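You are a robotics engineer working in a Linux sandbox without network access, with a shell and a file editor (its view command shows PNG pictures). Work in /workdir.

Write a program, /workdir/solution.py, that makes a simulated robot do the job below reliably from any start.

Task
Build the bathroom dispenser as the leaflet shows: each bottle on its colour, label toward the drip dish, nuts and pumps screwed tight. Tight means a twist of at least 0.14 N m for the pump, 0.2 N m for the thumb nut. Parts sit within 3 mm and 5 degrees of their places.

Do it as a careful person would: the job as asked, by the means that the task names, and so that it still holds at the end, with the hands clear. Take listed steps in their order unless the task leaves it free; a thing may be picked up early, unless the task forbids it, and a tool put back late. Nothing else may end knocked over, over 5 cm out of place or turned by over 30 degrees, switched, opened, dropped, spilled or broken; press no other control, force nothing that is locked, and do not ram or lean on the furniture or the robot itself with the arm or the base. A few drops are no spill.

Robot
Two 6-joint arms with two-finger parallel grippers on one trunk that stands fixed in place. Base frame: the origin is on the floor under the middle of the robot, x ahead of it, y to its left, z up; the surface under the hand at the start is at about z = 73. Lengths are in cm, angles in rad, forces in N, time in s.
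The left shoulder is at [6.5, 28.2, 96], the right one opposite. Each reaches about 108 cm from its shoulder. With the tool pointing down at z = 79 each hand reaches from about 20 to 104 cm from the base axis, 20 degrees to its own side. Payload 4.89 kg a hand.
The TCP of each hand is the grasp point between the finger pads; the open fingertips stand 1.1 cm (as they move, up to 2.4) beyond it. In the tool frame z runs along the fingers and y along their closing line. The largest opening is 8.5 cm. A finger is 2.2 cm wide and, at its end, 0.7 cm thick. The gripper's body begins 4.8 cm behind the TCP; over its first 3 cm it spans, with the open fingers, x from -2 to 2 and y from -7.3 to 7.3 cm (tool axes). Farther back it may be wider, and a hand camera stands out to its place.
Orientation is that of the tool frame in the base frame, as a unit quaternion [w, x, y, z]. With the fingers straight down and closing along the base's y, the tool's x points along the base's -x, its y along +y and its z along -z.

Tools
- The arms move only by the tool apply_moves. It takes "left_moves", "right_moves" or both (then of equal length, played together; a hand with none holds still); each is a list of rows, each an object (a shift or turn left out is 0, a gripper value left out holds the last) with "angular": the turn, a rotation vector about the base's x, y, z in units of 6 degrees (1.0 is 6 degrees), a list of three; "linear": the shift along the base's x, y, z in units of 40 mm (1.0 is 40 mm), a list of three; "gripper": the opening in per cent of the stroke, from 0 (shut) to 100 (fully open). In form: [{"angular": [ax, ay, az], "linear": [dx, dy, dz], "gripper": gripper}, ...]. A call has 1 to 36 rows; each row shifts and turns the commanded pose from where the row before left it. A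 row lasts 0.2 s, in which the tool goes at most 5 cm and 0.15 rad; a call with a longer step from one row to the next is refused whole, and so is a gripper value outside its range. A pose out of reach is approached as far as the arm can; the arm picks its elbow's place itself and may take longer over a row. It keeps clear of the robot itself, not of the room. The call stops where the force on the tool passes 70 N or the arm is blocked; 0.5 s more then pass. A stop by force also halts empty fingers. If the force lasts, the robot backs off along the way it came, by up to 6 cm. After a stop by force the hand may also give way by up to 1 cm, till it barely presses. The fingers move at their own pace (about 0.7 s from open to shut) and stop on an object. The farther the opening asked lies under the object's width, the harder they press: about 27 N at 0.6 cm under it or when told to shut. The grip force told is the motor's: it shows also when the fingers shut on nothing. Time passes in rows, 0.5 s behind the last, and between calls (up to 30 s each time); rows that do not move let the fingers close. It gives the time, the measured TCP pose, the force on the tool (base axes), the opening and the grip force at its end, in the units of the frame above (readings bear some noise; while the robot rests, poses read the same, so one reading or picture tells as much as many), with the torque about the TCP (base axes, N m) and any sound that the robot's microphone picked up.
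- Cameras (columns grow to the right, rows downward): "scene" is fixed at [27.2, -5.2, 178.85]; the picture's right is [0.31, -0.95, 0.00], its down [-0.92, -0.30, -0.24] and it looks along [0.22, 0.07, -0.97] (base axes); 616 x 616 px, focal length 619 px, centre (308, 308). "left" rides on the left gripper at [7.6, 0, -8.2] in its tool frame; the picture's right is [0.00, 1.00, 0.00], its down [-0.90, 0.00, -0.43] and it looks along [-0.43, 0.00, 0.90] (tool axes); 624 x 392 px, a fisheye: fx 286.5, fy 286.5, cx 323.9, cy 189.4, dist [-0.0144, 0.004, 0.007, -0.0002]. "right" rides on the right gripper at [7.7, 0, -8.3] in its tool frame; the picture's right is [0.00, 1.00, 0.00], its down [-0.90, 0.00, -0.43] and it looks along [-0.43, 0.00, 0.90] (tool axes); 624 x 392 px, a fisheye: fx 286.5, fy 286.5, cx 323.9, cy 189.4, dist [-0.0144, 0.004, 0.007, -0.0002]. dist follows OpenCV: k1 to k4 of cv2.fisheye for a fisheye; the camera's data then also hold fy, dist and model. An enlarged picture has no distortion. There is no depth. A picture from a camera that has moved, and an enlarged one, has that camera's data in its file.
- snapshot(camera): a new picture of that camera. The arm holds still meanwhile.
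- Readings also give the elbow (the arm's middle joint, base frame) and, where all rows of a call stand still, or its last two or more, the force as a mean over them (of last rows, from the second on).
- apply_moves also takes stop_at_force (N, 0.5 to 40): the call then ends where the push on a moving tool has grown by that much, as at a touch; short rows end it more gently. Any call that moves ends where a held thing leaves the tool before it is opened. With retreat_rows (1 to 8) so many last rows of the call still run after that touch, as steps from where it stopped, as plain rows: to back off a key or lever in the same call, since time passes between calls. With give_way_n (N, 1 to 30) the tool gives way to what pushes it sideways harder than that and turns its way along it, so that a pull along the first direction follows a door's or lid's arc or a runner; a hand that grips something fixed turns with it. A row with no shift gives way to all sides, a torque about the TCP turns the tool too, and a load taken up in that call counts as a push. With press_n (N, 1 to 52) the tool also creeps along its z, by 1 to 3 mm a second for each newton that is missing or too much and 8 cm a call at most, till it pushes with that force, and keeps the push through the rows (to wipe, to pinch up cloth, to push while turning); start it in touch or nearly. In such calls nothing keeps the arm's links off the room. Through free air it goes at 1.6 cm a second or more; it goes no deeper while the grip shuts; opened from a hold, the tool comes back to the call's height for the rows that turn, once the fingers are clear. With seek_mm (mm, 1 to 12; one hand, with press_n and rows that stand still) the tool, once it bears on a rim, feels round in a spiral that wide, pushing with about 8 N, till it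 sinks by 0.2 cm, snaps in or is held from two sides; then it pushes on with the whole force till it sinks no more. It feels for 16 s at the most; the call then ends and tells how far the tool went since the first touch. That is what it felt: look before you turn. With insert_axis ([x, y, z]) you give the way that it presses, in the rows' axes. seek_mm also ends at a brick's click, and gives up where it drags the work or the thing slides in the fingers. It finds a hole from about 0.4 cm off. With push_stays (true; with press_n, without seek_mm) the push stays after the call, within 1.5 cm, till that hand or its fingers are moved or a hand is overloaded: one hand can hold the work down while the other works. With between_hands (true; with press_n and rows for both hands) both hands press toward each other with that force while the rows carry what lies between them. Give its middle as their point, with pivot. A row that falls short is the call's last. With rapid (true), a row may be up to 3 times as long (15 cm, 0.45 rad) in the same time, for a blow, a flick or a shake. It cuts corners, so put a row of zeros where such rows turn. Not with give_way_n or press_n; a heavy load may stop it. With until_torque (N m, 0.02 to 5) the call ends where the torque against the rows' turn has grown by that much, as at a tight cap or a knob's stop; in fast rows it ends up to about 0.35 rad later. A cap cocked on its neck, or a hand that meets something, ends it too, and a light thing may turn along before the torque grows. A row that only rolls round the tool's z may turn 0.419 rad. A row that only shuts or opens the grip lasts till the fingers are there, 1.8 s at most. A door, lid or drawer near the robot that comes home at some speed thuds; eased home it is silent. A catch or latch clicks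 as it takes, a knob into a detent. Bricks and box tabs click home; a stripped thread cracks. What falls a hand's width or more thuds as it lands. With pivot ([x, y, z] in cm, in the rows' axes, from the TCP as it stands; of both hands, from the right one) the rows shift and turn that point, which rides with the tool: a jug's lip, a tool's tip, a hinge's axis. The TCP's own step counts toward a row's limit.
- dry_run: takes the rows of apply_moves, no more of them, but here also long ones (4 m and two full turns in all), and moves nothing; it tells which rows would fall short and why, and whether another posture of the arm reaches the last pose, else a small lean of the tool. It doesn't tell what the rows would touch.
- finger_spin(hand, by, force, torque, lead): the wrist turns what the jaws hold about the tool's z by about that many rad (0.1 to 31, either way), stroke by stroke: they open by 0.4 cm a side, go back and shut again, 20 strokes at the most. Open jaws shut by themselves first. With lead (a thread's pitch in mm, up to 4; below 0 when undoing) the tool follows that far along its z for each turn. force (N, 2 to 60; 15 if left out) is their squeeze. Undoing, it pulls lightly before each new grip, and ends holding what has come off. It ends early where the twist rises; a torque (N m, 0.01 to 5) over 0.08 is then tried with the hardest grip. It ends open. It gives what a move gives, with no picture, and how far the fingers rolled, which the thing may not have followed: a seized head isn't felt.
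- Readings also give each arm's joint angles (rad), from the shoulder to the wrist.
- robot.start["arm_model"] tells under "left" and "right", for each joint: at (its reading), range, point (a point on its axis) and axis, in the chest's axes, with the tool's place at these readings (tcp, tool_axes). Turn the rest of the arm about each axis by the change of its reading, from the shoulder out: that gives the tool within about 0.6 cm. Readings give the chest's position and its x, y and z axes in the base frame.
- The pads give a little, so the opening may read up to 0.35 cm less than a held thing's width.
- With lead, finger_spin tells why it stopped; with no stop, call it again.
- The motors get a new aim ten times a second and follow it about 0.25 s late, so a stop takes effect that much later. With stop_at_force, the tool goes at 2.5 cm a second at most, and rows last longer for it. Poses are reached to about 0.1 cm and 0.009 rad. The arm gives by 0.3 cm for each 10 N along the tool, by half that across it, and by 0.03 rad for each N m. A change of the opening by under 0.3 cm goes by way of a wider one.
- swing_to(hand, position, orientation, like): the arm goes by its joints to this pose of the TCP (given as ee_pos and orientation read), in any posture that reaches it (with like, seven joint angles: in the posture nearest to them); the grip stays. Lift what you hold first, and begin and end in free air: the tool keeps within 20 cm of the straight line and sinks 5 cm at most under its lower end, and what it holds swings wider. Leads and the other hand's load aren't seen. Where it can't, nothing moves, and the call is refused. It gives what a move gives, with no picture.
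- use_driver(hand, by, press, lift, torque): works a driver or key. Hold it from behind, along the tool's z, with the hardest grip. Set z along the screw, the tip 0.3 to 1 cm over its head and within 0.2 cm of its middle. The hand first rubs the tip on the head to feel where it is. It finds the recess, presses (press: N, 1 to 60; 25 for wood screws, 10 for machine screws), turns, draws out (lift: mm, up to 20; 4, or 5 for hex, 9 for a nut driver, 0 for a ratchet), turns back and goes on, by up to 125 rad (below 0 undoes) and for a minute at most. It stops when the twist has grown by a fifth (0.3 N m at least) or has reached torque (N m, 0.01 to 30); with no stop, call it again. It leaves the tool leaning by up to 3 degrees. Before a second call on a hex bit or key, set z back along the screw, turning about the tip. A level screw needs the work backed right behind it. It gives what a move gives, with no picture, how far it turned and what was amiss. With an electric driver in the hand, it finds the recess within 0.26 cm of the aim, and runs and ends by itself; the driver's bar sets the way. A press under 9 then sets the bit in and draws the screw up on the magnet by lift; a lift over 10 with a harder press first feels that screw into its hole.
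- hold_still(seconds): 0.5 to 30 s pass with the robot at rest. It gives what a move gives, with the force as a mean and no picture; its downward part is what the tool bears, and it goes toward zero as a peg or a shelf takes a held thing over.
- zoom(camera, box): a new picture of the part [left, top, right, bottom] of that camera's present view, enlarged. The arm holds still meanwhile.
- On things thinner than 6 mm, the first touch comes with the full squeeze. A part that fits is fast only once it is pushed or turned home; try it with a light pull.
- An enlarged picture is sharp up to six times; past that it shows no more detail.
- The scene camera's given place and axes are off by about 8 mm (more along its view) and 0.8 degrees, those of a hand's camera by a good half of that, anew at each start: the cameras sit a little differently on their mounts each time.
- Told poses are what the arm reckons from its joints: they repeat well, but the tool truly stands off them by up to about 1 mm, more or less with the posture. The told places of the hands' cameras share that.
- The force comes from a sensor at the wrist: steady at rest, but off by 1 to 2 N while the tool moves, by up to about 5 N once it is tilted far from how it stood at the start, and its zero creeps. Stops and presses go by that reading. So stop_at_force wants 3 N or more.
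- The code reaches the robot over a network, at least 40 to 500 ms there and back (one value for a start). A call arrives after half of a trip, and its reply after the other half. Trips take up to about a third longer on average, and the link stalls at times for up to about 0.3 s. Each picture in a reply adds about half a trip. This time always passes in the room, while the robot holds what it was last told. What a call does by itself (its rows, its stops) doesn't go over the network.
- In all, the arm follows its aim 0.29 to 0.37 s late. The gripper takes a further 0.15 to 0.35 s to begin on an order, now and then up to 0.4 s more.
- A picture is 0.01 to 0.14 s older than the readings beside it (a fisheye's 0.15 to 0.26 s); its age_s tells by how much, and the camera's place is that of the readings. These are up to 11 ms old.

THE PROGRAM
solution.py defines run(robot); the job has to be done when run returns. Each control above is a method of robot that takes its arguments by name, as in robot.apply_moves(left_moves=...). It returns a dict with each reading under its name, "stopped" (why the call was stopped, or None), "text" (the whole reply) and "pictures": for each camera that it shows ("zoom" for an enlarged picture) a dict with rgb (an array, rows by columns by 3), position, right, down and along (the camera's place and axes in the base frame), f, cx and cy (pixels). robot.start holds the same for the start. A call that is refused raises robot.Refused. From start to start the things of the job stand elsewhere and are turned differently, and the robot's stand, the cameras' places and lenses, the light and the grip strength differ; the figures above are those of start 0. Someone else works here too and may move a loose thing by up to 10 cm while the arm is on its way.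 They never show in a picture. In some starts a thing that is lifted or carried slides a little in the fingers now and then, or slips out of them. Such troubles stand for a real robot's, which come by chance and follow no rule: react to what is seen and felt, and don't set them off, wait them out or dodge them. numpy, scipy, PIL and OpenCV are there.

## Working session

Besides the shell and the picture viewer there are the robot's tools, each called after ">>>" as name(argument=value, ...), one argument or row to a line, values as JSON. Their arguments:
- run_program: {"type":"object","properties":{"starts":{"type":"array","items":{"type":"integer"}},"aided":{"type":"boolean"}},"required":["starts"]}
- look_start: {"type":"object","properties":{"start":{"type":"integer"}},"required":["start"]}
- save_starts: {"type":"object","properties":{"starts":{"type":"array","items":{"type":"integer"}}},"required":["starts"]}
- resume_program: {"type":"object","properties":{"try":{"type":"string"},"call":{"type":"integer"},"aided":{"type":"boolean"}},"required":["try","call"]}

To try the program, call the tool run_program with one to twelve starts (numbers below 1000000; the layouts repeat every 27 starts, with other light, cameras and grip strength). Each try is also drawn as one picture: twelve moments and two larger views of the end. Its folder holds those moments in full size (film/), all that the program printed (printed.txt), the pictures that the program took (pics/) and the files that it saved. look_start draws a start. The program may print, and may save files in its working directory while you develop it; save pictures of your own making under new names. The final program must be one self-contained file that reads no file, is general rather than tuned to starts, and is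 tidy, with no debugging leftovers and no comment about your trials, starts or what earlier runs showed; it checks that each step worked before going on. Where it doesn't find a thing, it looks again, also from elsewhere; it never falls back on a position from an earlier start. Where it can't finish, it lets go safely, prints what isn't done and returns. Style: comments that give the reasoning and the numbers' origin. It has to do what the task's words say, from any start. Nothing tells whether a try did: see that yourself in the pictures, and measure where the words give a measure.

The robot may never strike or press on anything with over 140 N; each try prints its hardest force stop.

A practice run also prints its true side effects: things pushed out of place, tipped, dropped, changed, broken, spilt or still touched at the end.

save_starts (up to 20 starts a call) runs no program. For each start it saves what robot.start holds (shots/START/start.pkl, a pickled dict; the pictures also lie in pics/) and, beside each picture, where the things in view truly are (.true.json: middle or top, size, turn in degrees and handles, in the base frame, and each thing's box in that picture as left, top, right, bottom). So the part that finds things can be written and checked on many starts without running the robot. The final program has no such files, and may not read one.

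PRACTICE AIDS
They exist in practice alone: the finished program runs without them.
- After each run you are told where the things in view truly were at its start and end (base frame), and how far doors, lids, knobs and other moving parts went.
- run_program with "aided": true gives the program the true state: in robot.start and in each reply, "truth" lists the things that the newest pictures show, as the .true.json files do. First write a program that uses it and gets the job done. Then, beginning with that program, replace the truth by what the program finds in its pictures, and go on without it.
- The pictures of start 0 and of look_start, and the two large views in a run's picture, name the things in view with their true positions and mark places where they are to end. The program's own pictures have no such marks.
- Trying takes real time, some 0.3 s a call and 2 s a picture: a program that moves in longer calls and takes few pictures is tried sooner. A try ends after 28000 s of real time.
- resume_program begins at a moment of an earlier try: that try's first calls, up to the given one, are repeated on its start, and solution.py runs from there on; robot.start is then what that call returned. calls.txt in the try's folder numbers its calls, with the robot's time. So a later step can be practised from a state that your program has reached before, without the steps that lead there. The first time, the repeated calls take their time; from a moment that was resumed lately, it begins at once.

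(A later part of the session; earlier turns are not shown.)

```bash
cd /workdir; cat src/e_find.py
```

```text
# ----------------------------------------------------------------------------
# Finding things
# ----------------------------------------------------------------------------
class Overhead:
    """Several views laid over each other on level planes: what truly lies at a plane's
    height falls together there, and all else smears out."""

    CELL = 0.2

    def __init__(self, views, low, high):
        self.views, self.low = views, np.array(low[:2], float)
        self.size = np.ceil((np.array(high[:2]) - self.low) / self.CELL).astype(int)
        self.fields = [self.level_edges(view) for view in views]
        self.layers = {}

    @staticmethod
    def level_edges(view):
        """Each edge as twice the heading that it would have if it were level."""
        angle, strength = view.gradient()
        v, u = np.indices(angle.shape, np.float32)
        c, s = np.cos(angle), np.sin(angle)
        normal = np.dstack([c, s, -(c * (u - view.centre[0]) + s * (v - view.centre[1])) / view.f])
        nx, ny = np.moveaxis(normal @ view.T[:2, :3].T, 2, 0)
        field = np.dstack([ny * ny - nx * nx, -2 * nx * ny]) * (strength / (nx * nx + ny * ny + 1e-9))[..., None]
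        return cv2.GaussianBlur(field.astype(np.float32), (0, 0), 1.5)

    def merge(self, images, z):
        """The mean of one image for each view on the plane at height z."""
        total, count = 0, 0.5  # the half counts against what one view alone claims
        for view, image in zip(self.views, images):
            H = view.homography(np.r_[self.low, z], self.CELL)
            warped = cv2.warpPerspective(np.dstack([image, view.free]), H, tuple(self.size),
                                         flags=cv2.INTER_LINEAR | cv2.WARP_INVERSE_MAP)
            total, count = total + warped[..., :-1], count + warped[..., -1:]
        return total / count

    def layer(self, z):
        if z not in self.layers:
            self.layers[z] = self.merge(self.fields, z)
        return self.layers[z]

    def peaks(self, score, apart, count):
        """The highest local maxima of a map, as (row, column)."""
        width = 2 * int(apart / self.CELL) + 1
        found = np.argwhere((score >= cv2.dilate(score, np.ones((width, width)))) & (score > 0.01))
        return found[np.argsort(-score[tuple(found.T)])[:count]]

    def place(self, peak):
        return self.low + self.CELL * peak[::-1]

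    def candidates(self, shape, rest, yaws, others, count):
        """The likeliest poses of a shape that rests like `rest`, turned to a yaw within a range."""
        P, tangent = carry(rest, shape.edges[:, :3]), shape.edges[:, 3:6] @ rest[:3, :3].T
        P = P + shape.edges[:, 6:] * unit(np.cross(tangent, EZ))
        keep = np.hypot(tangent[:, 0], tangent[:, 1]) > 0.4
        for solid in shape.at(rest):
            keep &= ~solid.hides(rest[:3, 3] + 1000 * EZ, P, 0.05) | (solid.distance(P + 0.3 * EZ) > 0.1)
        chosen = np.random.default_rng(0).permutation(np.flatnonzero(keep))[:90]
        P, twice = P[chosen], 2 * np.arctan2(tangent[chosen, 1], tangent[chosen, 0])
        radius = np.linalg.norm(P[:, :2], axis=1).max()
        pad = int(radius / self.CELL) + 2
        heights = np.round(P[:, 2] / 0.4) * 0.4
        layers = {z: cv2.split(cv2.copyMakeBorder(self.layer(z), *[pad] * 4, cv2.BORDER_CONSTANT))
                  for z in set(heights)}
        (w, h), best, best_yaw = self.size, np.zeros(self.size[::-1], np.float32), 0
        # In one step of yaw the farthest edge moves by 0.4 cm.
        for yaw in np.linspace(*yaws, int(np.radians(yaws[1] - yaws[0]) * radius / 0.4) + 1):
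            cells = np.rint(P[:, :2] @ turn(EZ, yaw)[:2, :2].T / self.CELL).astype(int) + pad
            score = np.zeros((h, w), np.float32)
            for (i, j), z, a in zip(cells, heights, twice + 2 * np.radians(yaw)):
                for channel, weight in zip(layers[z], (np.cos(a), np.sin(a))):
                    cv2.scaleAdd(channel[j:j + h, i:i + w], weight / len(P), score, score)
            best_yaw, best = np.where(score > best, yaw, best_yaw), np.maximum(score, best)
        poses = [upright(*self.place(peak), 0, best_yaw[tuple(peak)]) @ rest
                 for peak in self.peaks(best, 1.0, count + 25)]
        return [T for T in poses if not overlaps(shape, T, others)][:count]

    def bare_places(self, table, things):
        """Places 2 cm apart, and whether the table shows there with no edge, gap or strange thing."""
        places = np.c_[self.low + grid(*[np.arange(0, n * self.CELL, 2.0) for n in self.size])]
        places = np.c_[places, np.full(len(places), table)]
        plain, count = np.zeros(len(places)), np.zeros(len(places))
        for view in self.views:
            seen = view.sees(places + 0.2 * EZ, things, border=8)
            if seen.any():
                tone = view.read(view.tone, view.project(places[seen])[0]) - view.arm.grey
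                plain[seen] += (np.ptp(tone, axis=1) < 0.25) & (tone[:, 1] > -0.55)
                count += seen
        # Where a known part stands there is table too, once the part is gone.
        covered = clearance(places[:, None], things) < 1.5
        return places, covered | (plain > 0.7 * count)


class FallSearch(Overhead):
    """A part that has fallen may lie anyhow on anything. Poses are drawn by lot, let down till
    they touch, and rated by their colour and by the edges that no known part explains; the best
    climb to their peaks."""

    CELL, LAYERS = 0.3, 64

    def __init__(self, kind, views, low, high, parts, solids, table):
        super().__init__(views, low, high)
        self.shape = kind.shape
        self.origin, self.random = np.r_[self.low, table], np.random.default_rng(0)
        for view, field in zip(views, self.fields):
            for part in parts:
                uv, depth = view.project(outline(part.shape, part.T, view)[0])
                for point, radius in zip(np.rint(uv).astype(int).tolist(), 0.25 * view.f / depth):
                    cv2.circle(field, point, int(radius), (0, 0), -1)
        layers = [self.merge(self.fields, table + k * self.CELL) for k in range(self.LAYERS)]
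        self.volumes = {blur: np.stack([cv2.GaussianBlur(layer, (0, 0), blur / self.CELL) for layer in layers])
                        for blur in (0.5, 0.2)}
        masks = [np.float32(view.fresh * kind.looks_like(colours(view.tone - view.arm.grey))) for view in views]
        self.colour = np.stack([self.merge(masks, table + k * self.CELL)[..., 0] for k in range(self.LAYERS)])
        self.relief = np.full(self.size[::-1], table, np.float32)
        points = np.vstack([solid.skin(self.CELL) for solid in solids])
        np.maximum.at(self.relief, self.cells(points)[1:], points[:, 2])
        self.relief = cv2.erode(self.relief, np.ones((3, 3)))  # a part may lean right against a wall
        # Most poses are drawn where the views agree on an edge.
        odds = (np.linalg.norm(self.volumes[0.2], axis=3) * self.colour).max(0) ** 3
        self.odds = cv2.GaussianBlur(odds, (0, 0), 1 / self.CELL)

    def cells(self, points):
        index = np.clip((points - self.origin) / self.CELL + 0.5, 0, np.r_[self.size, self.LAYERS] - 1).astype(int)
        return index[..., 2], index[..., 1], index[..., 0]

    def float_height(self, poses, skin):
        """How far each pose is above what lies under it."""
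        points = carry_all(poses, skin)
        return (points[..., 2] - self.relief[self.cells(points)[1:]]).min(1)

    def rate(self, poses, edges, skin, blur):
        tangent = edges[:, 3:6] @ np.swapaxes(poses[:, :3, :3], 1, 2)
        x, y = tangent[..., 0], tangent[..., 1]
        points = carry_all(poses, edges[:, :3]) + edges[:, 6:] * unit(np.stack([y, -x, 0 * x], -1))
        values = self.volumes[blur][self.cells(points)]
        colour = self.colour[self.cells(carry_all(poses, skin))].mean(1)
        return (values[..., 0] * (x * x - y * y) + values[..., 1] * 2 * x * y).mean(1) * colour ** 3

    def draw(self, n):
        """Poses with any face up, most of them nearly level."""
        lean = self.random.normal(size=(n, 3)) * (1, 1, 0) * self.random.choice((0, 0.1, 0.5), (n, 1))
        R = (Rotation.from_rotvec(lean) * Rotation.from_rotvec(np.outer(self.random.uniform(0, 2 * np.pi, n), EZ))
             * Rotation.create_group("O")[self.random.integers(24, size=n)]).as_matrix()
        odds = self.odds.ravel().astype(float) + 1e-9
        row, column = np.divmod(self.random.choice(len(odds), n, p=odds / odds.sum()), self.size[0])
        middles = self.origin + self.CELL * np.c_[column, row, 0 * row]
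        return poses_from(middles - R @ self.shape.middle, R)

    def guesses(self, count):
        shape = self.shape
        edges, skin = self.random.permutation(shape.edges)[:70], self.random.permutation(shape.skin(1.5))[:50]
        best = []
        for _ in range(40):
            poses = self.draw(10000)
            poses[:, 2, 3] -= self.float_height(poses, skin)
            best.append(poses[np.argsort(-self.rate(poses, edges[:40], skin[:20], 0.5))[:8]])
        poses = np.concatenate(best)
        for scatter, blur in [(0.5, 0.5)] * 2 + [(0.3, 0.5)] * 2 + [(0.25, 0.2)] * 3 + [(0.12, 0.2)] * 3:
            tries = poses.repeat(30, 0)
            steps = self.random.normal(0, scatter, (len(tries), 6)) * (np.arange(len(tries)) % 30 > 0)[:, None]
            # A part turns about its long axis more freely than across it.
            R = tries[:, :3, :3] @ Rotation.from_rotvec(steps[:, :3] / shape.levers).as_matrix()
            tries = poses_from(carry_all(tries, shape.middle[None])[:, 0] + steps[:, 3:] - R @ shape.middle, R)
            astray = np.maximum(np.abs(self.float_height(tries, skin)) - 0.6, 0)
            rating = self.rate(tries, edges, skin, blur) / (1 + astray)
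            chosen = 30 * np.arange(len(poses)) + rating.reshape(-1, 30).argmax(1)
            poses, rating = tries[chosen], rating[chosen]
        found, middles = [], carry_all(poses, shape.middle[None])[:, 0]
        for i in np.argsort(-rating):
            if all(np.linalg.norm(middles[i] - middles[j]) > 0.5 + 0.12 * shape.radius for j in found):
                found.append(i)
        return list(poses[found[:count]])


def fit_fallen(shape, T, views, others):
    """Fit a part with all six freedoms, in each pose that its outline could be taken for."""
    if shape is PUMP:
        return fit_pump(T, views, others)
    turns = [np.eye(3)] if shape in (BAR, SLEEVE) else [np.eye(3), turn(EX, 180), turn(EY, 180)]
    if shape is NUT:  # it is about as tall as wide
        turns += [turn(EZ, spin) @ turn(EY, 90) for spin in range(0, 360, 45)]
    starts = [T @ shape.turned(R) for R in turns]
    if shape is BAR:  # its holes repeat
        starts += [T @ pose(y * EY) for y in (POCKET_Y[0], POCKET_Y[2])]
    fits = [fit_near(shape, start, views, (3, 3, 3, 0.3, 0.3, 0.3),
                     [(0, 0, 0, 0.4, 0.4, 0.5), (8, 8, 0, 0.1, 0.1, 0.2)], others) for start in starts]
    return max(fits, key=lambda found: merit(shape, found[0], views, others))


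def depths(shape, T, solids):
    """How far the points of a shape's surface are from other things; below 0 if inside them."""
    points = shape.skin(0.8)
    points = carry(T, points[points[:, 2] > -0.1])  # a pump's tube may well be inside its rack
    return clearance(points[:, None], solids, far=1.0)


def overlaps(shape, T, solids):
    """Whether a good share of the shape would lie in or right on other things."""
    return (depths(shape, T, solids) < 0.05).mean() > 0.45


def best_views(shape, T, views, others=(), count=6):
    """The views that show most of the shape, and largest."""
    points = carry(T, shape.edges[::max(1, len(shape.edges) // 24), :3])
    near = [s for s in others if s.distance(T[:3, 3]) < 25]
    worth = np.array([view.sees(points, near).mean() ** 2 * view.f / np.linalg.norm(view.eye - T[:3, 3])
                      for view in views])
    return [views[i] for i in np.argsort(-worth)[:count] if worth[i] > 0.15 * worth.max()]


def colours(tones):
    """From tones less the table's: log of red and of blue over green, and log brightness."""
    r, g, b = np.moveaxis(tones, -1, 0)
    return np.stack([r - g, b - g, (r + g + b) / 3], -1)


def colour_at(points, views, solids=()):
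    """The median colour of surface points."""
    tones = []
    for view in views:
        seen = view.sees(points)
        for solid in solids:
            if seen.any():
                seen[seen] = ~solid.hides(view.eye, points[seen], -0.05)
        if seen.any():
            tones.append(view.read(view.tone, view.project(points[seen])[0]) - view.arm.grey)
    return np.median(colours(np.vstack(tones)), axis=0) if tones else np.full(3, np.nan)


def colour_of(shape, T, views, others=()):
    # A pump is known by its collar; its tube is pale.
    points = shape.solids[0].skin(0.5) if shape is PUMP else shape.skin(0.6)
    return colour_at(carry(T, points), views, [*shape.at(T), *others])


def label_evidence(T, views, others):
    """For the four sides of a bottle, from -x on round z: how much print each shows (nan if unseen)."""
    patch = grid([-2.32], span(1.7, 0.1), 5.5 + span(3.3, 0.1))
    evidence = np.full(4, np.nan)
    for side in range(4):
        face = T @ upright(0, 0, 0, 90 * side)
        points, marks = carry(face, patch), []
        for view in views:
            sight = view.eye - points.mean(0)
            facing = -unit(sight) @ face[:3, 0]
            sharpness = facing * view.f / np.linalg.norm(sight)
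            # The print needs some 4 px per cm across the slant.
            if facing > 0.25 and sharpness > 4 and view.sees(points[::23], others).mean() > 0.95:
                tone = view.read(view.tone, view.project(points)[0]).reshape(35, -1, 3).mean(2)
                fine = cv2.GaussianBlur(tone, (0, 0), 1.0) - cv2.GaussianBlur(tone, (0, 0), 4.0)
                marks.append((sharpness, np.abs(fine[5:-5, 8:-8]).mean()))
        if marks:
            evidence[side] = np.median([mark for _, mark in sorted(marks)[-3:]])
    return evidence


class PumpSearch:
    """Pumps come to rest in any attitude, so they are sought in space: first a black lump,
    then the direction in which a tube leaves it, then the spout."""

    TUBE = np.outer(np.linspace(-8.3, -1.0, 8), EZ)
    BODY = np.array([(0, 0, 0.5), (0, 0, 1.3), (0, 0, 3.5), (0, 0, 4.1)])

    def __init__(self, overhead, table):
        self.overhead, self.table, self.maps = overhead, table, {}
        self.random = np.random.default_rng(0)
        darks = []
        for view in overhead.views:
            px = view.f / max(view.eye[2] - table, 15)  # pixels per cm, roughly
            tone = view.tone - view.arm.grey
            # The black plastic is under 0.45 of the table's brightness in every channel.
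            dark = np.clip((-0.55 - tone.max(2)) / 0.25, 0, 1).astype(np.float32) * view.free
            angle, strength = view.gradient()
            lines = np.dstack([-np.cos(2 * angle), -np.sin(2 * angle)]) * strength[..., None]
            # A tube is a narrow streak, paler than the ground on both its sides.
            width = 2 * int(0.5 * px) + 1
            streak = cv2.morphologyEx(tone.min(2), cv2.MORPH_TOPHAT,
                                      cv2.getStructuringElement(cv2.MORPH_ELLIPSE, (width, width)))
            streak = cv2.dilate(np.clip(streak / 0.1 - 0.3, 0, 1) * (1 - dark), np.ones((5, 5)))
            self.maps[view] = np.dstack([
                cv2.GaussianBlur(dark, (0, 0), 0.25 * px),
                cv2.GaussianBlur(lines * streak[..., None], (0, 0), 0.25 * px),
                view.free]).astype(np.float32)
            small, large = (cv2.GaussianBlur(dark, (0, 0), r * px) for r in (0.8, 2.5))
            darks.append(np.dstack([dark, np.maximum(small - large, 0) * view.free]))
        heights = table + np.arange(1.0, 16, 1.0)
        stack, self.seeds = np.array([overhead.merge(darks, z) for z in heights]), []
        # One measure is the better beside the gap between the tables, the other against the floor.
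        for lumps in (np.array([self.short(layer) for layer in stack[..., 0]]), stack[..., 1]):
            for peak in overhead.peaks(lumps.max(0), 1.5, 30):
                seed = np.r_[overhead.place(peak), heights[lumps[:, peak[0], peak[1]].argmax()]]
                if all(np.linalg.norm(seed - other) > 1.2 for other in self.seeds):
                    self.seeds.append(seed)

    @staticmethod
    def short(dark):
        """What is dark for less than 8 cm each way."""
        n = int(8 / Overhead.CELL)
        rest = [cv2.morphologyEx(dark, cv2.MORPH_TOPHAT, np.ones(size)) for size in ((1, n), (n, 1))]
        return cv2.GaussianBlur(np.minimum(*rest), (0, 0), 0.8 / Overhead.CELL)

    def rate(self, poses, views):
        points = carry_all(poses, np.vstack([self.TUBE, self.BODY]))
        n = len(self.TUBE)
        total, count = 0, 0.3
        for view in views:
            uv = view.project(points)[0]
            values = view.read(self.maps[view], uv, cv2.BORDER_CONSTANT)
            d = uv[:, n - 1] - uv[:, 0]
            twice = 2 * np.arctan2(d[:, 1], d[:, 0])[:, None]
            tube = values[:, :n, 1] * np.cos(twice) + values[:, :n, 2] * np.sin(twice)
            total = total + np.c_[np.minimum(2.5 * tube, 1), values[:, n:, 0]]
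            count = count + values[..., 3]
        mean = total / count
        sunk = np.maximum(self.table - points[:, 0, 2], 0)
        return mean[:, :n].mean(1) * mean[:, n:].mean(1) ** 2 - sunk

    def poses(self, middles, axes, along):
        """Poses whose axis passes through each middle, which lies `along` above the collar's rim."""
        z = unit(axes)
        x = unit(np.cross(z, (0.53, 0.71, 0.46)))
        return poses_from(middles - along * z, np.stack([x, np.cross(z, x), z], 2))

    def guess(self, seed, views):
        """The best pose near a lump, by a random search that closes in, and its rating."""
        n = 3000
        poses = self.poses(seed + self.random.normal(0, 0.3, (n, 3)), self.random.normal(size=(n, 3)),
                           self.random.uniform(0.5, 3.8, (n, 1)))
        for scatter in (0.5, 0.35, 0.2, 0.1):
            best = poses[np.argsort(-self.rate(poses, views))[:12]].repeat(40, 0)
            n = len(best)
            poses = self.poses(best[:, :3, 3] + self.random.normal(0, scatter, (n, 3)),
                               best[:, :3, 2] + self.random.normal(0, scatter / 6, (n, 3)), 0)
        rating = self.rate(poses, views)
        return poses[rating.argmax()], rating.max()

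    def guesses(self, others):
        """Poses and ratings for all the lumps, the best first."""
        found = []
        for seed in self.seeds:
            views = [view for view in self.overhead.views if view.sees(seed[None] + 0.8 * EZ, others)[0]]
            views.sort(key=lambda view: np.linalg.norm(view.eye - seed))
            if len(views) > 1 and clearance(seed[None, None], others)[0] > 0.3:
                found.append(self.guess(seed, views[:7]))
        return sorted(found, key=lambda guess: -guess[1])


def turn_spout(T, views, others):
    """The pump turned about its axis to where the pictures show the spout's edges and its black."""
    def borne_out(S):
        score = sum((scan.match(np.zeros(scan.count), 0.12)[1] - 0.3).sum()
                    for scan in scan_all(SPOUT, S, views, 0.3, others))
        points = carry(S, grid(np.linspace(1.4, 3.2, 10), [0], [4.05]))
        for view in views:
            # Before or behind the pump's own black, a point tells nothing.
            beyond = points + 8 * unit(points - view.eye)
            hidden = np.any([solid.hides(view.eye, beyond, 0.1) for solid in PUMP_TOP.at(S)], axis=0)
            tone = view.read(view.tone, view.project(points)[0]) - view.arm.grey
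            black = np.clip((-0.35 - tone.max(1)) / 0.3, 0, 1)
            score += 3 * (black - 0.7)[view.sees(points, others) & ~hidden].sum()
        return score

    return max((T @ upright(0, 0, 0, spin) for spin in range(0, 360, 8)), key=borne_out)


def fit_pump(T, views, others):
    """First the place of collar and head, then the tube's direction, then the spout's."""
    for _ in range(2):
        for shape, search in ((PUMP_TOP, (0, 0, 0, 0.9, 0.9, 0.9)), (PUMP_BODY, (11, 11, 0, 0.1, 0.1, 0.1)),
                              (PUMP_BODY, (1.5, 1.5, 0, 0.2, 0.2, 0.2))):
            T, share = fit(shape, T, views, (4, 4, 0, 0.4, 0.4, 0.5), search, others, T[:3, :3])
        if not 0.35 < share < 0.6:  # in between, a second round from the better start may help
            break
    T = turn_spout(T, views, others)
    return fit(PUMP, T, views, (2, 2, 8, 0.2, 0.2, 0.2), None, others, T[:3, :3])


def calibrate(base, views, arms):
    """Find both cameras' mounts and both arms' offsets from views of the base; return its pose.

    The base is fitted in each view alone, which tells which edges of that picture are its
    outline. One base pose and the arms' errors then have to explain all these edges.
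    """
    # The base's shift and yaw; then for each arm the errors that the robot's description gives.
    prior = np.r_[5, 5, 2, 0.1, np.tile([0.02] * 3 + [1.0] * 3 + [0.07] * 3, 2)]

    def apply(x):
        for arm, errors in zip(arms, x[4:].reshape(2, 9)):
            arm.mount, arm.offset = nudged(np.eye(4), errors[:6]), errors[6:].copy()
        return nudged(base, np.r_[0, 0, x[3], x[:3]])

    def misfit(x):
        T = apply(x)
        return np.concatenate([((view.project(carry(T, marks))[0] - uv) * weights).sum(1)
                               for view, marks, uv, weights in seen] + [x / prior])

    x = np.zeros(len(prior))
    for search in ((0, 0, 0, 1.6, 1.6, 1.6), (0, 0, 0, 0.6, 0.6, 0), (0, 0, 0, 0.4, 0.4, 0), None):
        T, seen = apply(x), []
        for view in views:
            F, share = fit(BASE, T, [view], np.ones(6), search)
            scan = Scan(BASE, F, view, 0.2)
            if share > 0.4 and scan.count > 400:
                offset, trust = scan.match(np.zeros(scan.count), 0.05)
                # Neighbouring samples share their errors, so each counts as 4 px off.
                seen.append((view, carry(inverse(F), scan.P), view.project(scan.P)[0] + offset[:, None] * scan.across,
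                             np.sqrt(trust)[:, None] * scan.across / 4))
        x = least_squares(misfit, x, loss="soft_l1", x_scale=prior).x
    if any(sum(view.arm is arm for view, *_ in seen) < 4 for arm in arms):
        raise Trouble("the cameras did not see enough of the base")
    return apply(x)
```

```bash
cd /workdir; cat src/f_scene.py
```

```text
# ----------------------------------------------------------------------------
# What is on the table
# ----------------------------------------------------------------------------
Grasp = collections.namedtuple("Grasp", "T width cost")  # T: the tool in the part's frame


def grasps(width, places, spins, leans, insets, cost=0.0, top=np.eye(3)):
    """Grasps that close on a place in the part, which lies `inset` behind the fingertips.

    The fingers point down the z of the frame `top`, leaned about their closing line and spun
    about that z. Earlier places and insets are the better ones.
    """
    return [Grasp(pose(place, top @ turn(EZ, spin) @ turn(EY, lean) @ DOWN) @ pose((0, 0, inset - fingertip(width))),
                  width, cost + 0.25 * i + 0.25 * j + abs(wrap(lean)) / 60)
            for i, place in enumerate(places) for j, inset in enumerate(insets)
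            for spin in spins for lean in leans]


def edgeways(width, x, places, z):
    """Grasps of a long, flat part from either of its long sides, across its thickness."""
    return [grasp for side in (-1, 1) for grasp in grasps(
        width, [(side * x, y, z) for y in places], (-90, 90), (0, -30, 30, -60, 60), (1.2, 0.6), 1.5, turn(EY, side * 90))]


class Kind:
    """A sort of thing: its model, how many there are, and how to know and to hold it.

    `rests` has the poses over the table in which it may be found, the usual one first, each
    with the range of yaws that look different. `bounds` are those of its colour.
    """

    def __init__(self, name, shape, count, rests, bounds, holds=()):
        self.name, self.shape, self.count, self.rests = name, shape, count, rests
        self.bounds = np.array(bounds, float).T
        self.grasps = [grasp for grasp in holds if self.fits_between_fingers(grasp)]

    def fits_between_fingers(self, grasp):
        """From 2.5 cm behind the TCP on, the fingers' inner links close in to a gap of 2.6 cm."""
        x, y, z = carry(inverse(grasp.T), self.shape.skin(0.8)).T
        return not ((z < -2.5) & (np.abs(x) < 2.0) & (np.abs(y) > 1.3)).any()

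    def looks_like(self, colour):
        """False only if the colour was seen and is wrong."""
        return ~((colour < self.bounds[0]) | (colour > self.bounds[1])).any(-1)


def lying(shape, height, spin=0.0, tilt=90.0):
    R = turn(EY, tilt) @ turn(EZ, spin)
    return pose(height * EZ - (R @ shape.middle) * (1, 1, 0), R)


PALE = ((-0.15, 0.15), (-0.3, 0.2), (-0.6, 0.6))
BRASS = ((-0.05, 0.5), (-1.0, -0.1), (-1.0, 0.6))
WOOD = ((0.03, 0.7), (-0.8, 0.1), (-1.3, 0.3))
BLACK = ((-0.2, 0.2), (-0.3, 0.35), (-2.5, -0.4))
ANY_COLOUR = ((-2, 2), (-2, 2), (-1.2, 1))
KINDS = {kind.name: kind for kind in (
    Kind("leaflet", LEAFLET, 1, [(pose(), (-30, 30))], PALE),
    Kind("rack", RACK, 1, [(pose(), (0, 180))], WOOD),
    Kind("bar", BAR, 1, [(upright(0, 0, STAND_HEIGHT), (-90, 90)), (pose(), (-90, 90))], BRASS,
         grasps(4.2, [(0, y, 0.4) for y in (0, 1.5, -1.5, 3, -3)], (-90, 90), (0, -10, 10), (0.7, 0.25))
         + grasps(4.2, [(0, y, 0.4) for y in (0, 5, -5, 9, -9)], (-90, 90), range(-75, 76, 25), (0.7, 0.25), 2.0)
         + [grasp for roll in (-12, 12, -24, 24) for grasp in grasps(  # for a bar that leans on something
             4.2, [(0, y, 0.4) for y in (0, 3, -3, 6, -6, 11.5, -11.5)], (-90, 90), (0, -20, 20), (1.0, 0.8),
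             1.5 + abs(roll) / 24, turn(EY, roll))]
         + edgeways(BAR_THICKNESS, 1.3, (3, -3, 9, -9), 0.4)),
    Kind("bottle", BOTTLE, 3, [(pose(), (0, 90)), (lying(BOTTLE, 2.3), (0, 360))], ANY_COLOUR,
         grasps(4.6, [(0, 0, 9.2), (0, 0, 8.0)], range(0, 360, 90), range(-60, 61, 15), (1.5,))
         + grasps(4.6, [(0, 0, z) for z in (5, 2.5, 8)], range(0, 360, 90), range(-135, 136, 15), (1.0,), 2.0)
         + grasps(2.4, [(0, 0, 11.6)], range(0, 360, 15), (0, -15, 15, -45, 45, -90, 90), (0.9,), 2.0)),
    Kind("sleeve", SLEEVE, 2,
         [(upright(0, 0, BOARD_HEIGHT), (0, 0)), (lying(SLEEVE, 0.875), (0, 180)), (pose(), (0, 0))], WOOD,
         grasps(1.75, [(0, 0, 9.0)], range(0, 360, 15), (0, -20, 20, -45, 45, -60, 60), (1.5, 0.4, -0.1))
         + grasps(1.75, [(0, 0, 4), (0, 0, 1.5)], range(0, 360, 15), (-120, -90, -60, 60, 90, 120), (0.6, 0.2), 1.0)),
    Kind("dish", DISH, 1,
         [(pose(), (0, 180)), (lying(DISH, 1.8), (0, 360)), (lying(DISH, 1.8, tilt=180), (0, 180))], PALE,
         grasps(3.6, [(0, y, 1.4) for y in (0, 1.5, -1.5, 3, -3, 4.5, -4.5, 6, -6)], (-90, 90),
                (0, -12, 12, -25, 25), (0.5, 0.2, -0.1))
         + grasps(3.6, [(0, y, 0.9) for y in (3, -3, 6, -6, 0)], (-90, 90), range(-180, 180, 20), (0.5, 0.0), 2.0)
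         + edgeways(1.8, 1.5, (3, -3, 6, -6, 0), 0.9)),
    Kind("pump", PUMP, 3, [(lying(PUMP, 1.7, spin, 97), (0, 360)) for spin in (90, -90, 135, -135, 180)], BLACK,
         grasps(PUMP_WIDTH, [(0, 0, 0.95), (0, 0, 1.2)], range(0, 360, 6), (0, *range(-155, 156, 10)), (0.85, 0.6))
         + grasps(0.52, np.outer((-2.5, -4, -5.5), EZ), range(0, 360, 12), range(60, 121, 15), (0.6, 0.3), 1.5)),
    Kind("nut", NUT, 2,
         [(pose(), (0, 0)), (lying(NUT, 1.32), (0, 360)), (lying(NUT, 1.74, tilt=180), (0, 0))], BRASS,
         grasps(NUT_WIDTH, [(0, 0, 0.75)], range(0, 360, 15), (0, -10, 10, -20, 20, -32, 32, *range(45, 316, 15)),
                (0.5, 0.25, 0.0, -0.25))))}

SEEN = 0.42  # true fits have 0.5 to 0.9 of their outline borne out, false ones under 0.35
PRINTED = 0.014  # a label's print gives evidence of 0.02 to 0.05, a blank side about 0.004
BLANKET = 18.0  # what has not been looked at is taken to be this tall


class Part:
    def __init__(self, kind, T, views):
        self.kind, self.shape, self.T, self.views = kind, kind.shape, T, views
        self.in_hand = self.width = None  # its pose in the tool frame, and the grip's width
        self.placed = False
        self.pocket = None  # for a bottle: the pocket of its colour
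        self.sure = False  # whether its attitude is beyond doubt
        self.labelled = False  # for a bottle: whether its label has been found

    @property
    def solids(self):
        return self.shape.at(self.T)

    @property
    def middle(self):
        return carry(self.T, self.shape.middle)

    @property
    def hold(self):
        return Grasp(inverse(self.in_hand), self.width, 0)


class Scene:
    """The robot's picture of the table, and the ways to bring it up to date."""

    # The area that is searched, round the base: as far as the table and the arms allow.
    LOW, HIGH = np.array([-26, -54, 0]), np.array([34, 50, 0])

    def __init__(self, robot):
        self.robot, self.readings = robot, robot.start
        self.table = 73.0  # as the robot's description says; calibration refines it
        self.base = self.pocket_colours = self.bare = None
        self.parts, self.fixtures, self.hints, self.views = [], [], [], []
        self.first_views, self.first_places = [], []
        self.seat = None  # the place that is to be filled next
        self.misses = []  # tool poses at which the fingers failed to take hold
        self.searching, self.left_for_later = False, 0
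        self.unseen = [box((25, 150), (-200, 200), (0, self.table + BLANKET))]
        self.arms = left, right = Arm(self, "left"), Arm(self, "right")
        left.other, right.other = right, left

    def things(self, *without):
        solids = [] if self.base is None else BASE.at(self.base)
        return solids + self.fixtures + [solid for part in self.parts for solid in part.solids
                                         if part not in without and part.in_hand is None]

    def ground(self):
        # While a part is sought, it may stand anywhere: a bottle on the base is 15 cm tall.
        return [box((20, 150), (-200, 200), (0, self.table + 15 * self.searching)), *self.unseen]

    def loose(self, kind=None):
        return [part for part in self.parts
                if part.kind.grasps and not part.placed and kind in (None, part.kind)]

    # -- getting started --
    def find_base(self):
        for arm in self.arms:
            arm.straight(raised(arm.tool, max(self.table + 38 - arm.tool[2, 3], 0.1)), 4.0, opening=FULL_OPENING)
        for x, y in ((62, 10), (72, 0), (52, 25), (75, 25)):
            for arm in self.arms:
                target = np.array([x, arm.side * y, self.table])
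                arm.other.park()
                try:
                    arm.travel(arm.viewpoint(target, 50, -15 * arm.side, 72))
                except Trouble:
                    continue
                view = arm.shoot()
                guesses = Overhead([view], target - 30, target + 30).candidates(
                    BASE, upright(0, 0, self.table), (-45, 45), [], 3)
                # The camera may sit over 1 cm off along its view, hence the search in height.
                T, share = max((fit(BASE, T, [view], (0, 0, 2, 1, 1, 1), (0, 0, 1.5, 0.4, 0.4, 1.5))
                                for T in guesses), key=lambda found: found[1], default=(None, 0))
                if share > 0.52:  # a fit that is one pocket off gets up to 0.5
                    self.base = shifted(T, (self.table - T[2, 3]) * EZ)
                    return
        raise Trouble("the base is nowhere to be seen")

    def tour(self, arm, stops):
        """A wide picture from each stop: (place relative to the base, distance, azimuth, elevation)."""
        views = []
        for place, distance, azimuth, elevation in stops:
            # Out of reach from straight above, a place is seen at a slant.
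            for slant in (0, 10, 20, 30):
                T = arm.viewpoint(self.base[:3, 3] + place, distance + 0.2 * slant, azimuth, elevation - slant)
                if arm.route(arm.tool, T, FULL_OPENING):
                    arm.travel(T, FULL_OPENING, exact=False)
                    views.append(arm.shoot())
                    break
        return views

    def sweep(self, arm, turned=0):
        """Views that cover the arm's half of the table, each spot from several sides."""
        return self.tour(arm, [((x, arm.side * y, 0), 42, -arm.side * turned, 66 if turned else 84)
                               for x, y in ((-5, 15), (17, 15), (17, 37), (6, 45), (-5, 37))])

    def survey(self):
        self.find_base()
        close, wide = [], []
        # Yaw parts the camera's sideways error from the base's place, and slant its error along the view.
        for arm in sorted(self.arms, key=lambda arm: abs(arm.tool[1, 3])):
            arm.other.park()
            close += self.tour(arm, [((0, 0, 4), distance, -arm.side * azimuth, elevation)
                                     for distance, azimuth, elevation in
                                     ((36, 90, 65), (42, 40, 50), (38, 0, 85), (36, -60, 70), (40, -100, 80))])
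            wide += self.sweep(arm)
            tones = np.vstack([view.tone[::8, ::8].reshape(-1, 3) for view in close + wide if view.arm is arm])
            arm.grey = np.median(tones[tones[:, 1] > np.median(tones[:, 1])], axis=0)  # the paler half is table
        # The wide views show the base off their middle, which parts its yaw from the camera's roll.
        self.base = calibrate(self.base, close + wide, self.arms)
        self.table = self.base[2, 3]
        self.pocket_colours = [colour_at(carry(self.base, grid(ROW_X + span(1.5, 0.5), y + span(1.5, 0.5), [PLATE])),
                                         close, BASE.at(self.base)) for y in POCKET_Y]
        low, high = self.base[:3, 3] + self.LOW, self.base[:3, 3] + self.HIGH
        self.views = self.first_views = close + wide
        overhead = self.update(self.views, low, high)
        self.first_places = [(part.kind, part.T) for part in self.loose()]
        self.unseen = [box((25, 150), y, (0, self.table + BLANKET)) for y in ((-200, low[1] - 4), (high[1] + 6, 200))]
        # The holders stay when the parts are taken off them.
        sleeves = [part.T[:3, 3] for part in self.loose(KINDS["sleeve"]) if tilt_of(part.T) < 10]
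        if len(sleeves) == 2:
            board = upright(*np.mean(sleeves, axis=0), heading(sleeves[1] - sleeves[0]))
            self.fixtures += [solid.at(board) for solid in BOARD]
        for part in self.loose(KINDS["bar"]):
            if part.T[2, 3] > self.table + STAND_HEIGHT / 2:
                self.fixtures += [solid.at(part.T) for solid in STAND]
        places, bare = overhead.bare_places(self.table, self.things())
        self.bare = places[bare]
        # The next workplace begins in the area's left margin; its things are up to 12 cm tall.
        self.unseen += [box((x - 1.5, x + 1.5), (y - 1.5, y + 1.5), (0, z + 13))
                        for x, y, z in places[~bare] if y > high[1] - 5]

    # -- keeping up to date --
    def refit(self, part, views):
        """Check a resting part against new views; True if it is still there, None if they can't tell."""
        others = self.things(part)
        views = best_views(part.shape, part.T, views, others)
        shown = sum(len(outline(part.shape, part.T, view, others)[0]) for view in views)
        if shown < 0.2 * len(part.shape.edges):
            return None
        tip = 1.5 if part.kind.name == "pump" else 0
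        T, share = fit_near(part.shape, part.T, views, (tip, tip, 2, 0.12, 0.12, 0.05), [(0, 0, 0, 0.5, 0.5, 0)], others)
        if share < SEEN or not part.kind.looks_like(colour_of(part.shape, T, views, others)):
            return False
        # It rests as high as before; the rest is the camera's error.
        part.T = raised(T, part.T[2, 3] - T[2, 3])
        return True

    def check(self, views):
        """Forget the loose parts that are no longer where they were; tell whether there were any."""
        gone = [part for part in self.loose() if part.in_hand is None and self.refit(part, views) is False]
        for part in gone:
            self.forget(part)
        return bool(gone)

    def forget(self, part):
        self.parts.remove(part)
        self.hints.insert(0, (part.kind, part.middle))

    def missing(self, kind):
        return kind.count - sum(part.kind is kind for part in self.parts)

    def bears(self, shape, T):
        """Whether a part at this pose rests on something, and is not sunk into it."""
        solids = self.things() + [box((20, 150), (-200, 200), (0, self.table))]
        # The models have no holes, so necks, posts and pegs seem to sink in a little.
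        return (clearance(carry(T, shape.skin(0.6))[None], solids)[0] < 0.8
                and (depths(shape, T, solids) < -0.3).mean() < 0.12)

    def admit(self, kind, T, share, views):
        """Take a fitted candidate as a part if it has the colour and is in nothing else's place."""
        others = self.things()
        shown = sum(len(outline(kind.shape, T, view, others)[0]) for view in views)
        if share < SEEN or self.missing(kind) <= 0 or shown < 0.4 * len(kind.shape.edges):
            return
        colour = colour_of(kind.shape, T, views, others)
        if np.isnan(colour).any() or not kind.looks_like(colour) or overlaps(kind.shape, T, others):
            return
        if self.bare is not None and not self.bears(kind.shape, T):
            return
        part = Part(kind, T, self.views)
        # At the outset all but the pumps stand the right way up; what turns up later may have fallen.
        part.sure = self.bare is None and kind.name != "pump" and tilt_of(T) < 1
        if kind.name == "bottle":
            # With its shaded sides and its label a bottle shows 0.7 of its pocket's tint.
            part.pocket = int(np.argmin([np.linalg.norm((colour - 0.7 * c)[:2]) for c in self.pocket_colours]))
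            if any(other.pocket == part.pocket for other in self.parts):
                return
        self.parts.append(part)

    def update(self, views, low, high, kinds=KINDS.values()):
        """Look for all that is missing in an area, the large things first: they hide the small."""
        overhead = Overhead(views, low, high)
        # At the outset the usual poses go first; later on all compete.
        for rests in (slice(1), slice(1, None)) if self.bare is None else (slice(None),):
            for kind in kinds:
                if self.missing(kind) and kind.shape is not PUMP:
                    self.choose(kind, self.resting(kind, kind.rests[rests], overhead))
                elif self.missing(kind) and not rests.start:
                    self.seek_pumps(overhead)
        return overhead

    def resting(self, kind, rests, overhead):
        """Fitted candidates in the kind's resting poses, each with its support and its views."""
        others, found = self.things(), []
        for rest, yaws in rests:
            for T in overhead.candidates(kind.shape, raised(rest, self.table), yaws, others, kind.count + 3):
                views = best_views(kind.shape, T, overhead.views, others)
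                found.append((*fit(kind.shape, T, views, (0, 0, 3, 0.3, 0.3, 0.05), (0, 0, 1.5, 0.25, 0.25, 0), others), views))
        return found

    def choose(self, kind, found):
        others = self.things()
        for T, share, views in sorted(found, key=lambda f: -merit(kind.shape, f[0], f[2], others)):
            self.admit(kind, T, share, views)

    def seek_moved(self, kind, pairs, low, high):
        """Look for a kind in any pose, in what has changed between pairs of pictures."""
        # It may also have come back to where it was.
        places = [solid for other, T in self.first_places if other is kind for solid in kind.shape.at(T)]
        changes = [new.changes_since(old, self.table, places) for new, old in pairs]
        others = self.things()
        search = FallSearch(kind, changes, low, high, self.parts, others, self.table)
        found = self.resting(kind, kind.rests, search)
        for T in search.guesses(6) + ([self.seat.T] if self.seat and self.seat.kind is kind else []):
            views = best_views(kind.shape, T, changes, others)
            found.append((*fit_fallen(kind.shape, T, views, others), views))
        self.choose(kind, found)

    def seek_pumps(self, overhead):
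        kind = KINDS["pump"]
        guesses, fits = PumpSearch(overhead, self.table).guesses(self.things()), 0
        # A pump that stands on the rack shows no tube, but its round head.
        on_rack = overhead.candidates(PUMP_BODY, upright(0, 0, self.table + RACK_HEIGHT), (0, 0), self.things(), 15)
        on_rack = [T for T in on_rack if clearance(T[None, None, :3, 3], self.things())[0] < 2.3][:5]
        for T, rating in sorted(guesses + [(T, 0.2) for T in on_rack], key=lambda guess: -guess[1]):
            others = self.things()
            if not self.missing(kind) or rating < 0.03 or fits == 14:
                break
            if clearance(carry(T, [[0.9 * EZ]]), others)[0] < 0.6:
                continue
            views, fits = best_views(PUMP, T, overhead.views, others), fits + 1
            T, share = fit_pump(T, views, others)
            # A true pump rests on something and has a black collar.
            if self.bears(PUMP, T) and kind.looks_like(colour_of(PUMP, T, views, others)):
                if share > 0.5 and len(views) > 1:
                    self.admit(kind, T, share, views)
                elif share > 0.3:
                    self.hints.append((kind, T[:3, 3]))

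    def look_round(self, points, radius, count=3, distance=30.0, without=(), along=None):
        """Views of some points, by the arm that is nearer: from directions well apart, or along one."""
        target, views = points.mean(0), []
        things = self.things(*without)
        arms = sorted(self.arms, key=lambda arm: (arm.load is not None, -arm.side * (target[1] - self.base[1, 3])))
        for arm in arms:
            arm.other.park()
            while len(views) < count:
                facing = heading(-arm.tool[:3, 0])
                options = [arm.viewpoint(target, distance + extra, azimuth, elevation, face)
                           for azimuth in range(0, 360, 45) for elevation in (78, 60, 45)
                           for face in (facing, 0, -60 * arm.side) for extra in (0, 8)]
                scored = []
                for T in itertools.compress(options, arm.posture(options)[0]):
                    eye = (T @ arm.camera)[:3, 3]
                    hidden = np.any([solid.hides(eye, points, 0.1) for solid in things], axis=0).mean()
                    apart = min([angle_between(eye - target, view.eye - target) for view in views] + [40])
                    if along is not None:
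                        apart = 90 - 2 * angle_between(target - eye, along)
                    scored.append((3 * hidden - apart / 40 + np.dot(gap(arm.tool, T), (0.006, 0.004)), T))
                scored.sort(key=lambda option: option[0])
                T = next((T for _, T in scored[:40] if arm.route(arm.tool, T, FULL_OPENING)), None)
                if T is None:
                    break
                arm.travel(T, FULL_OPENING if arm.load is None else None, exact=False)
                views.append(arm.shoot(target, radius))
            if len(views) >= count:
                break
        return views

    def watch(self, arm, part, T):
        """Views of a part in or under a hand, by that hand and from the other's parking place.

        Told poses are off by 1 mm and more, so each view is set right on what has been built.
        """
        arm.other.park()
        built = joined((BASE, self.base), *[(p.shape, p.T) for p in self.parts if p.placed and p is not part])
        others = [solid for p in self.loose() if p is not part for solid in p.solids] + self.fixtures + part.shape.at(T)
        middle, views = carry(T, part.shape.middle), []
        for camera in (arm, arm.other):
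            view = camera.shoot(middle, max(part.shape.radius + 2, 9))
            if len(outline(built, np.eye(4), view, others)[0]) > 150:
                shift, share = fit(built, np.eye(4), [view], (0, 0, 0, 0.1, 0.1, 0.1), (0, 0, 0, 0.15, 0.15, 0.15), others)
                view.told = shifted(view.told, -shift[:3, 3] * (share > SEEN))
            views.append(view)
        return views

    def revisit(self, earlier, low, high):
        """Take some of the first pictures again, and look in them for what is missing."""
        pairs = []
        for old in sorted(earlier, key=self.first_views.index):
            arm = old.arm
            arm.other.park()
            if arm.route(arm.tool, old.tool, FULL_OPENING):
                arm.travel(old.tool, FULL_OPENING, exact=False)
                if np.less(gap(arm.tool, old.tool), (0.5, 1.5)).all():
                    pairs.append((arm.shoot(), old))
        self.views = [new for new, _ in pairs]
        self.check(self.views)
        for kind in KINDS.values():
            if kind.shape is PUMP and self.missing(kind) and pairs:
                self.seek_pumps(Overhead(self.views, low, high))
            if kind.grasps and self.missing(kind) and pairs:
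                self.seek_moved(kind, pairs, low, high)

    def has_moved(self, kind):
        """Whether all of a kind were in the first pictures, so that one that is missing has moved."""
        return sum(other is kind for other, _ in self.first_places) == kind.count

    def search_near(self, kind, place):
        # Someone may have moved a thing by 10 cm, and a dropped one rolls.
        place, chosen = np.r_[place[:2], max(place[2], self.table + 3)], []
        points = place + grid(span(12, 4), span(12, 4), [0])
        for _ in range(5):
            chosen.append(max((view for view in self.first_views if view not in chosen), key=lambda view: (
                view.sees(points, self.things()).mean() + 0.2 * all(view.arm is other.arm for other in chosen)
                + min([angle_between(view.eye - place, other.eye - place) for other in chosen] + [25]) / 80)))
        if any(other is kind for other, _ in self.first_places):
            self.revisit(chosen, place - 24, place + 24)
        if self.missing(kind) and (kind.shape is PUMP or not self.has_moved(kind)):
            self.views = self.look_round(place[None], 22, 4, 36)
            self.check(self.views)
            self.update(self.views, place - 20, place + 20, [kind])

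    def search_everywhere(self, turned):
        low, high = self.base[:3, 3] + self.LOW, self.base[:3, 3] + self.HIGH
        if turned:
            self.views = []
            for arm in self.arms:
                arm.other.park()
                self.views += self.sweep(arm, turned) + self.tour(arm, [((2, 0, 0), 40, 0, 75)])
            self.check(self.views)
            self.update(self.views, low, high)
        elif any(self.missing(kind) and self.has_moved(kind) for kind in KINDS.values()):
            self.revisit(self.first_views, low, high)

    def search(self, found):
        """Seek whatever is missing, as it may be in the way: where it was last or was half seen,
        then everywhere, as at first and from new sides. `found` tells whether what is needed now is there."""
        for turned in (0, 40, -40, None):
            for _ in range(4):
                self.hints = [hint for hint in self.hints if self.missing(hint[0])]
                if self.hints:
                    self.search_near(*self.hints.pop(0))
            self.hints = []
            # What these searches did not show may lie under something, and is left for later.
            lacking = sum(self.missing(kind) for kind in KINDS.values())
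            if turned is None or (found() and lacking <= self.left_for_later):
                self.left_for_later = lacking
                return
            self.search_everywhere(turned)

    def find(self, kind, pocket=None):
        """The loose parts of a kind."""
        def wanted():
            return [part for part in self.loose(kind) if part.pocket == pocket]

        self.searching = True
        try:
            self.search(wanted)
        finally:
            self.searching = False
        if not wanted():
            raise Failure(f"no {kind.name} is to be found")
        return wanted()

    def inspect(self, part):
        """Make sure of what the grasp depends on: the attitude, and a bottle's label."""
        if not part.sure:
            points = carry(part.T, np.outer((0.9, 3.8, -3), EZ) if part.shape is PUMP else part.shape.skin(4.0))
            views = self.look_round(points, min(part.shape.radius + 3, 14), without=[part])
            T, share = fit_fallen(part.shape, part.T, views, self.things(part))
            if share < SEEN:
                self.forget(part)
                raise Trouble(f"the {part.kind.name} is not where it seemed to be")
            part.T, part.views, part.sure = T, part.views + views, True
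        if part.shape is BOTTLE and not part.labelled:
            self.read_label(part)

    def read_label(self, part):
        """Turn the bottle's frame so that its label is on -x. Sides that cannot be seen are guessed at."""
        others = self.things(part)
        evidence = label_evidence(part.T, part.views, others)
        for side in range(4):
            if (evidence > PRINTED).sum() == 1 or (evidence < PRINTED).sum() == 3:
                break
            face = part.T @ upright(0, 0, 0, 90 * side)
            if not evidence[side] < PRINTED and face[2, 0] < 0.5:
                views = self.look_round(carry(face, grid([-2.5], (-1.5, 1.5), (3, 8))), 8, 1, along=face[:3, 0])
                if self.refit(part, views) is False:
                    self.forget(part)
                    raise Trouble("the bottle is not where it was")
                part.views = part.views + views
                evidence = label_evidence(part.T, part.views, others)
        part.T = part.T @ upright(0, 0, 0, 90 * np.nan_to_num(evidence, nan=PRINTED).argmax())
        part.labelled = True
```

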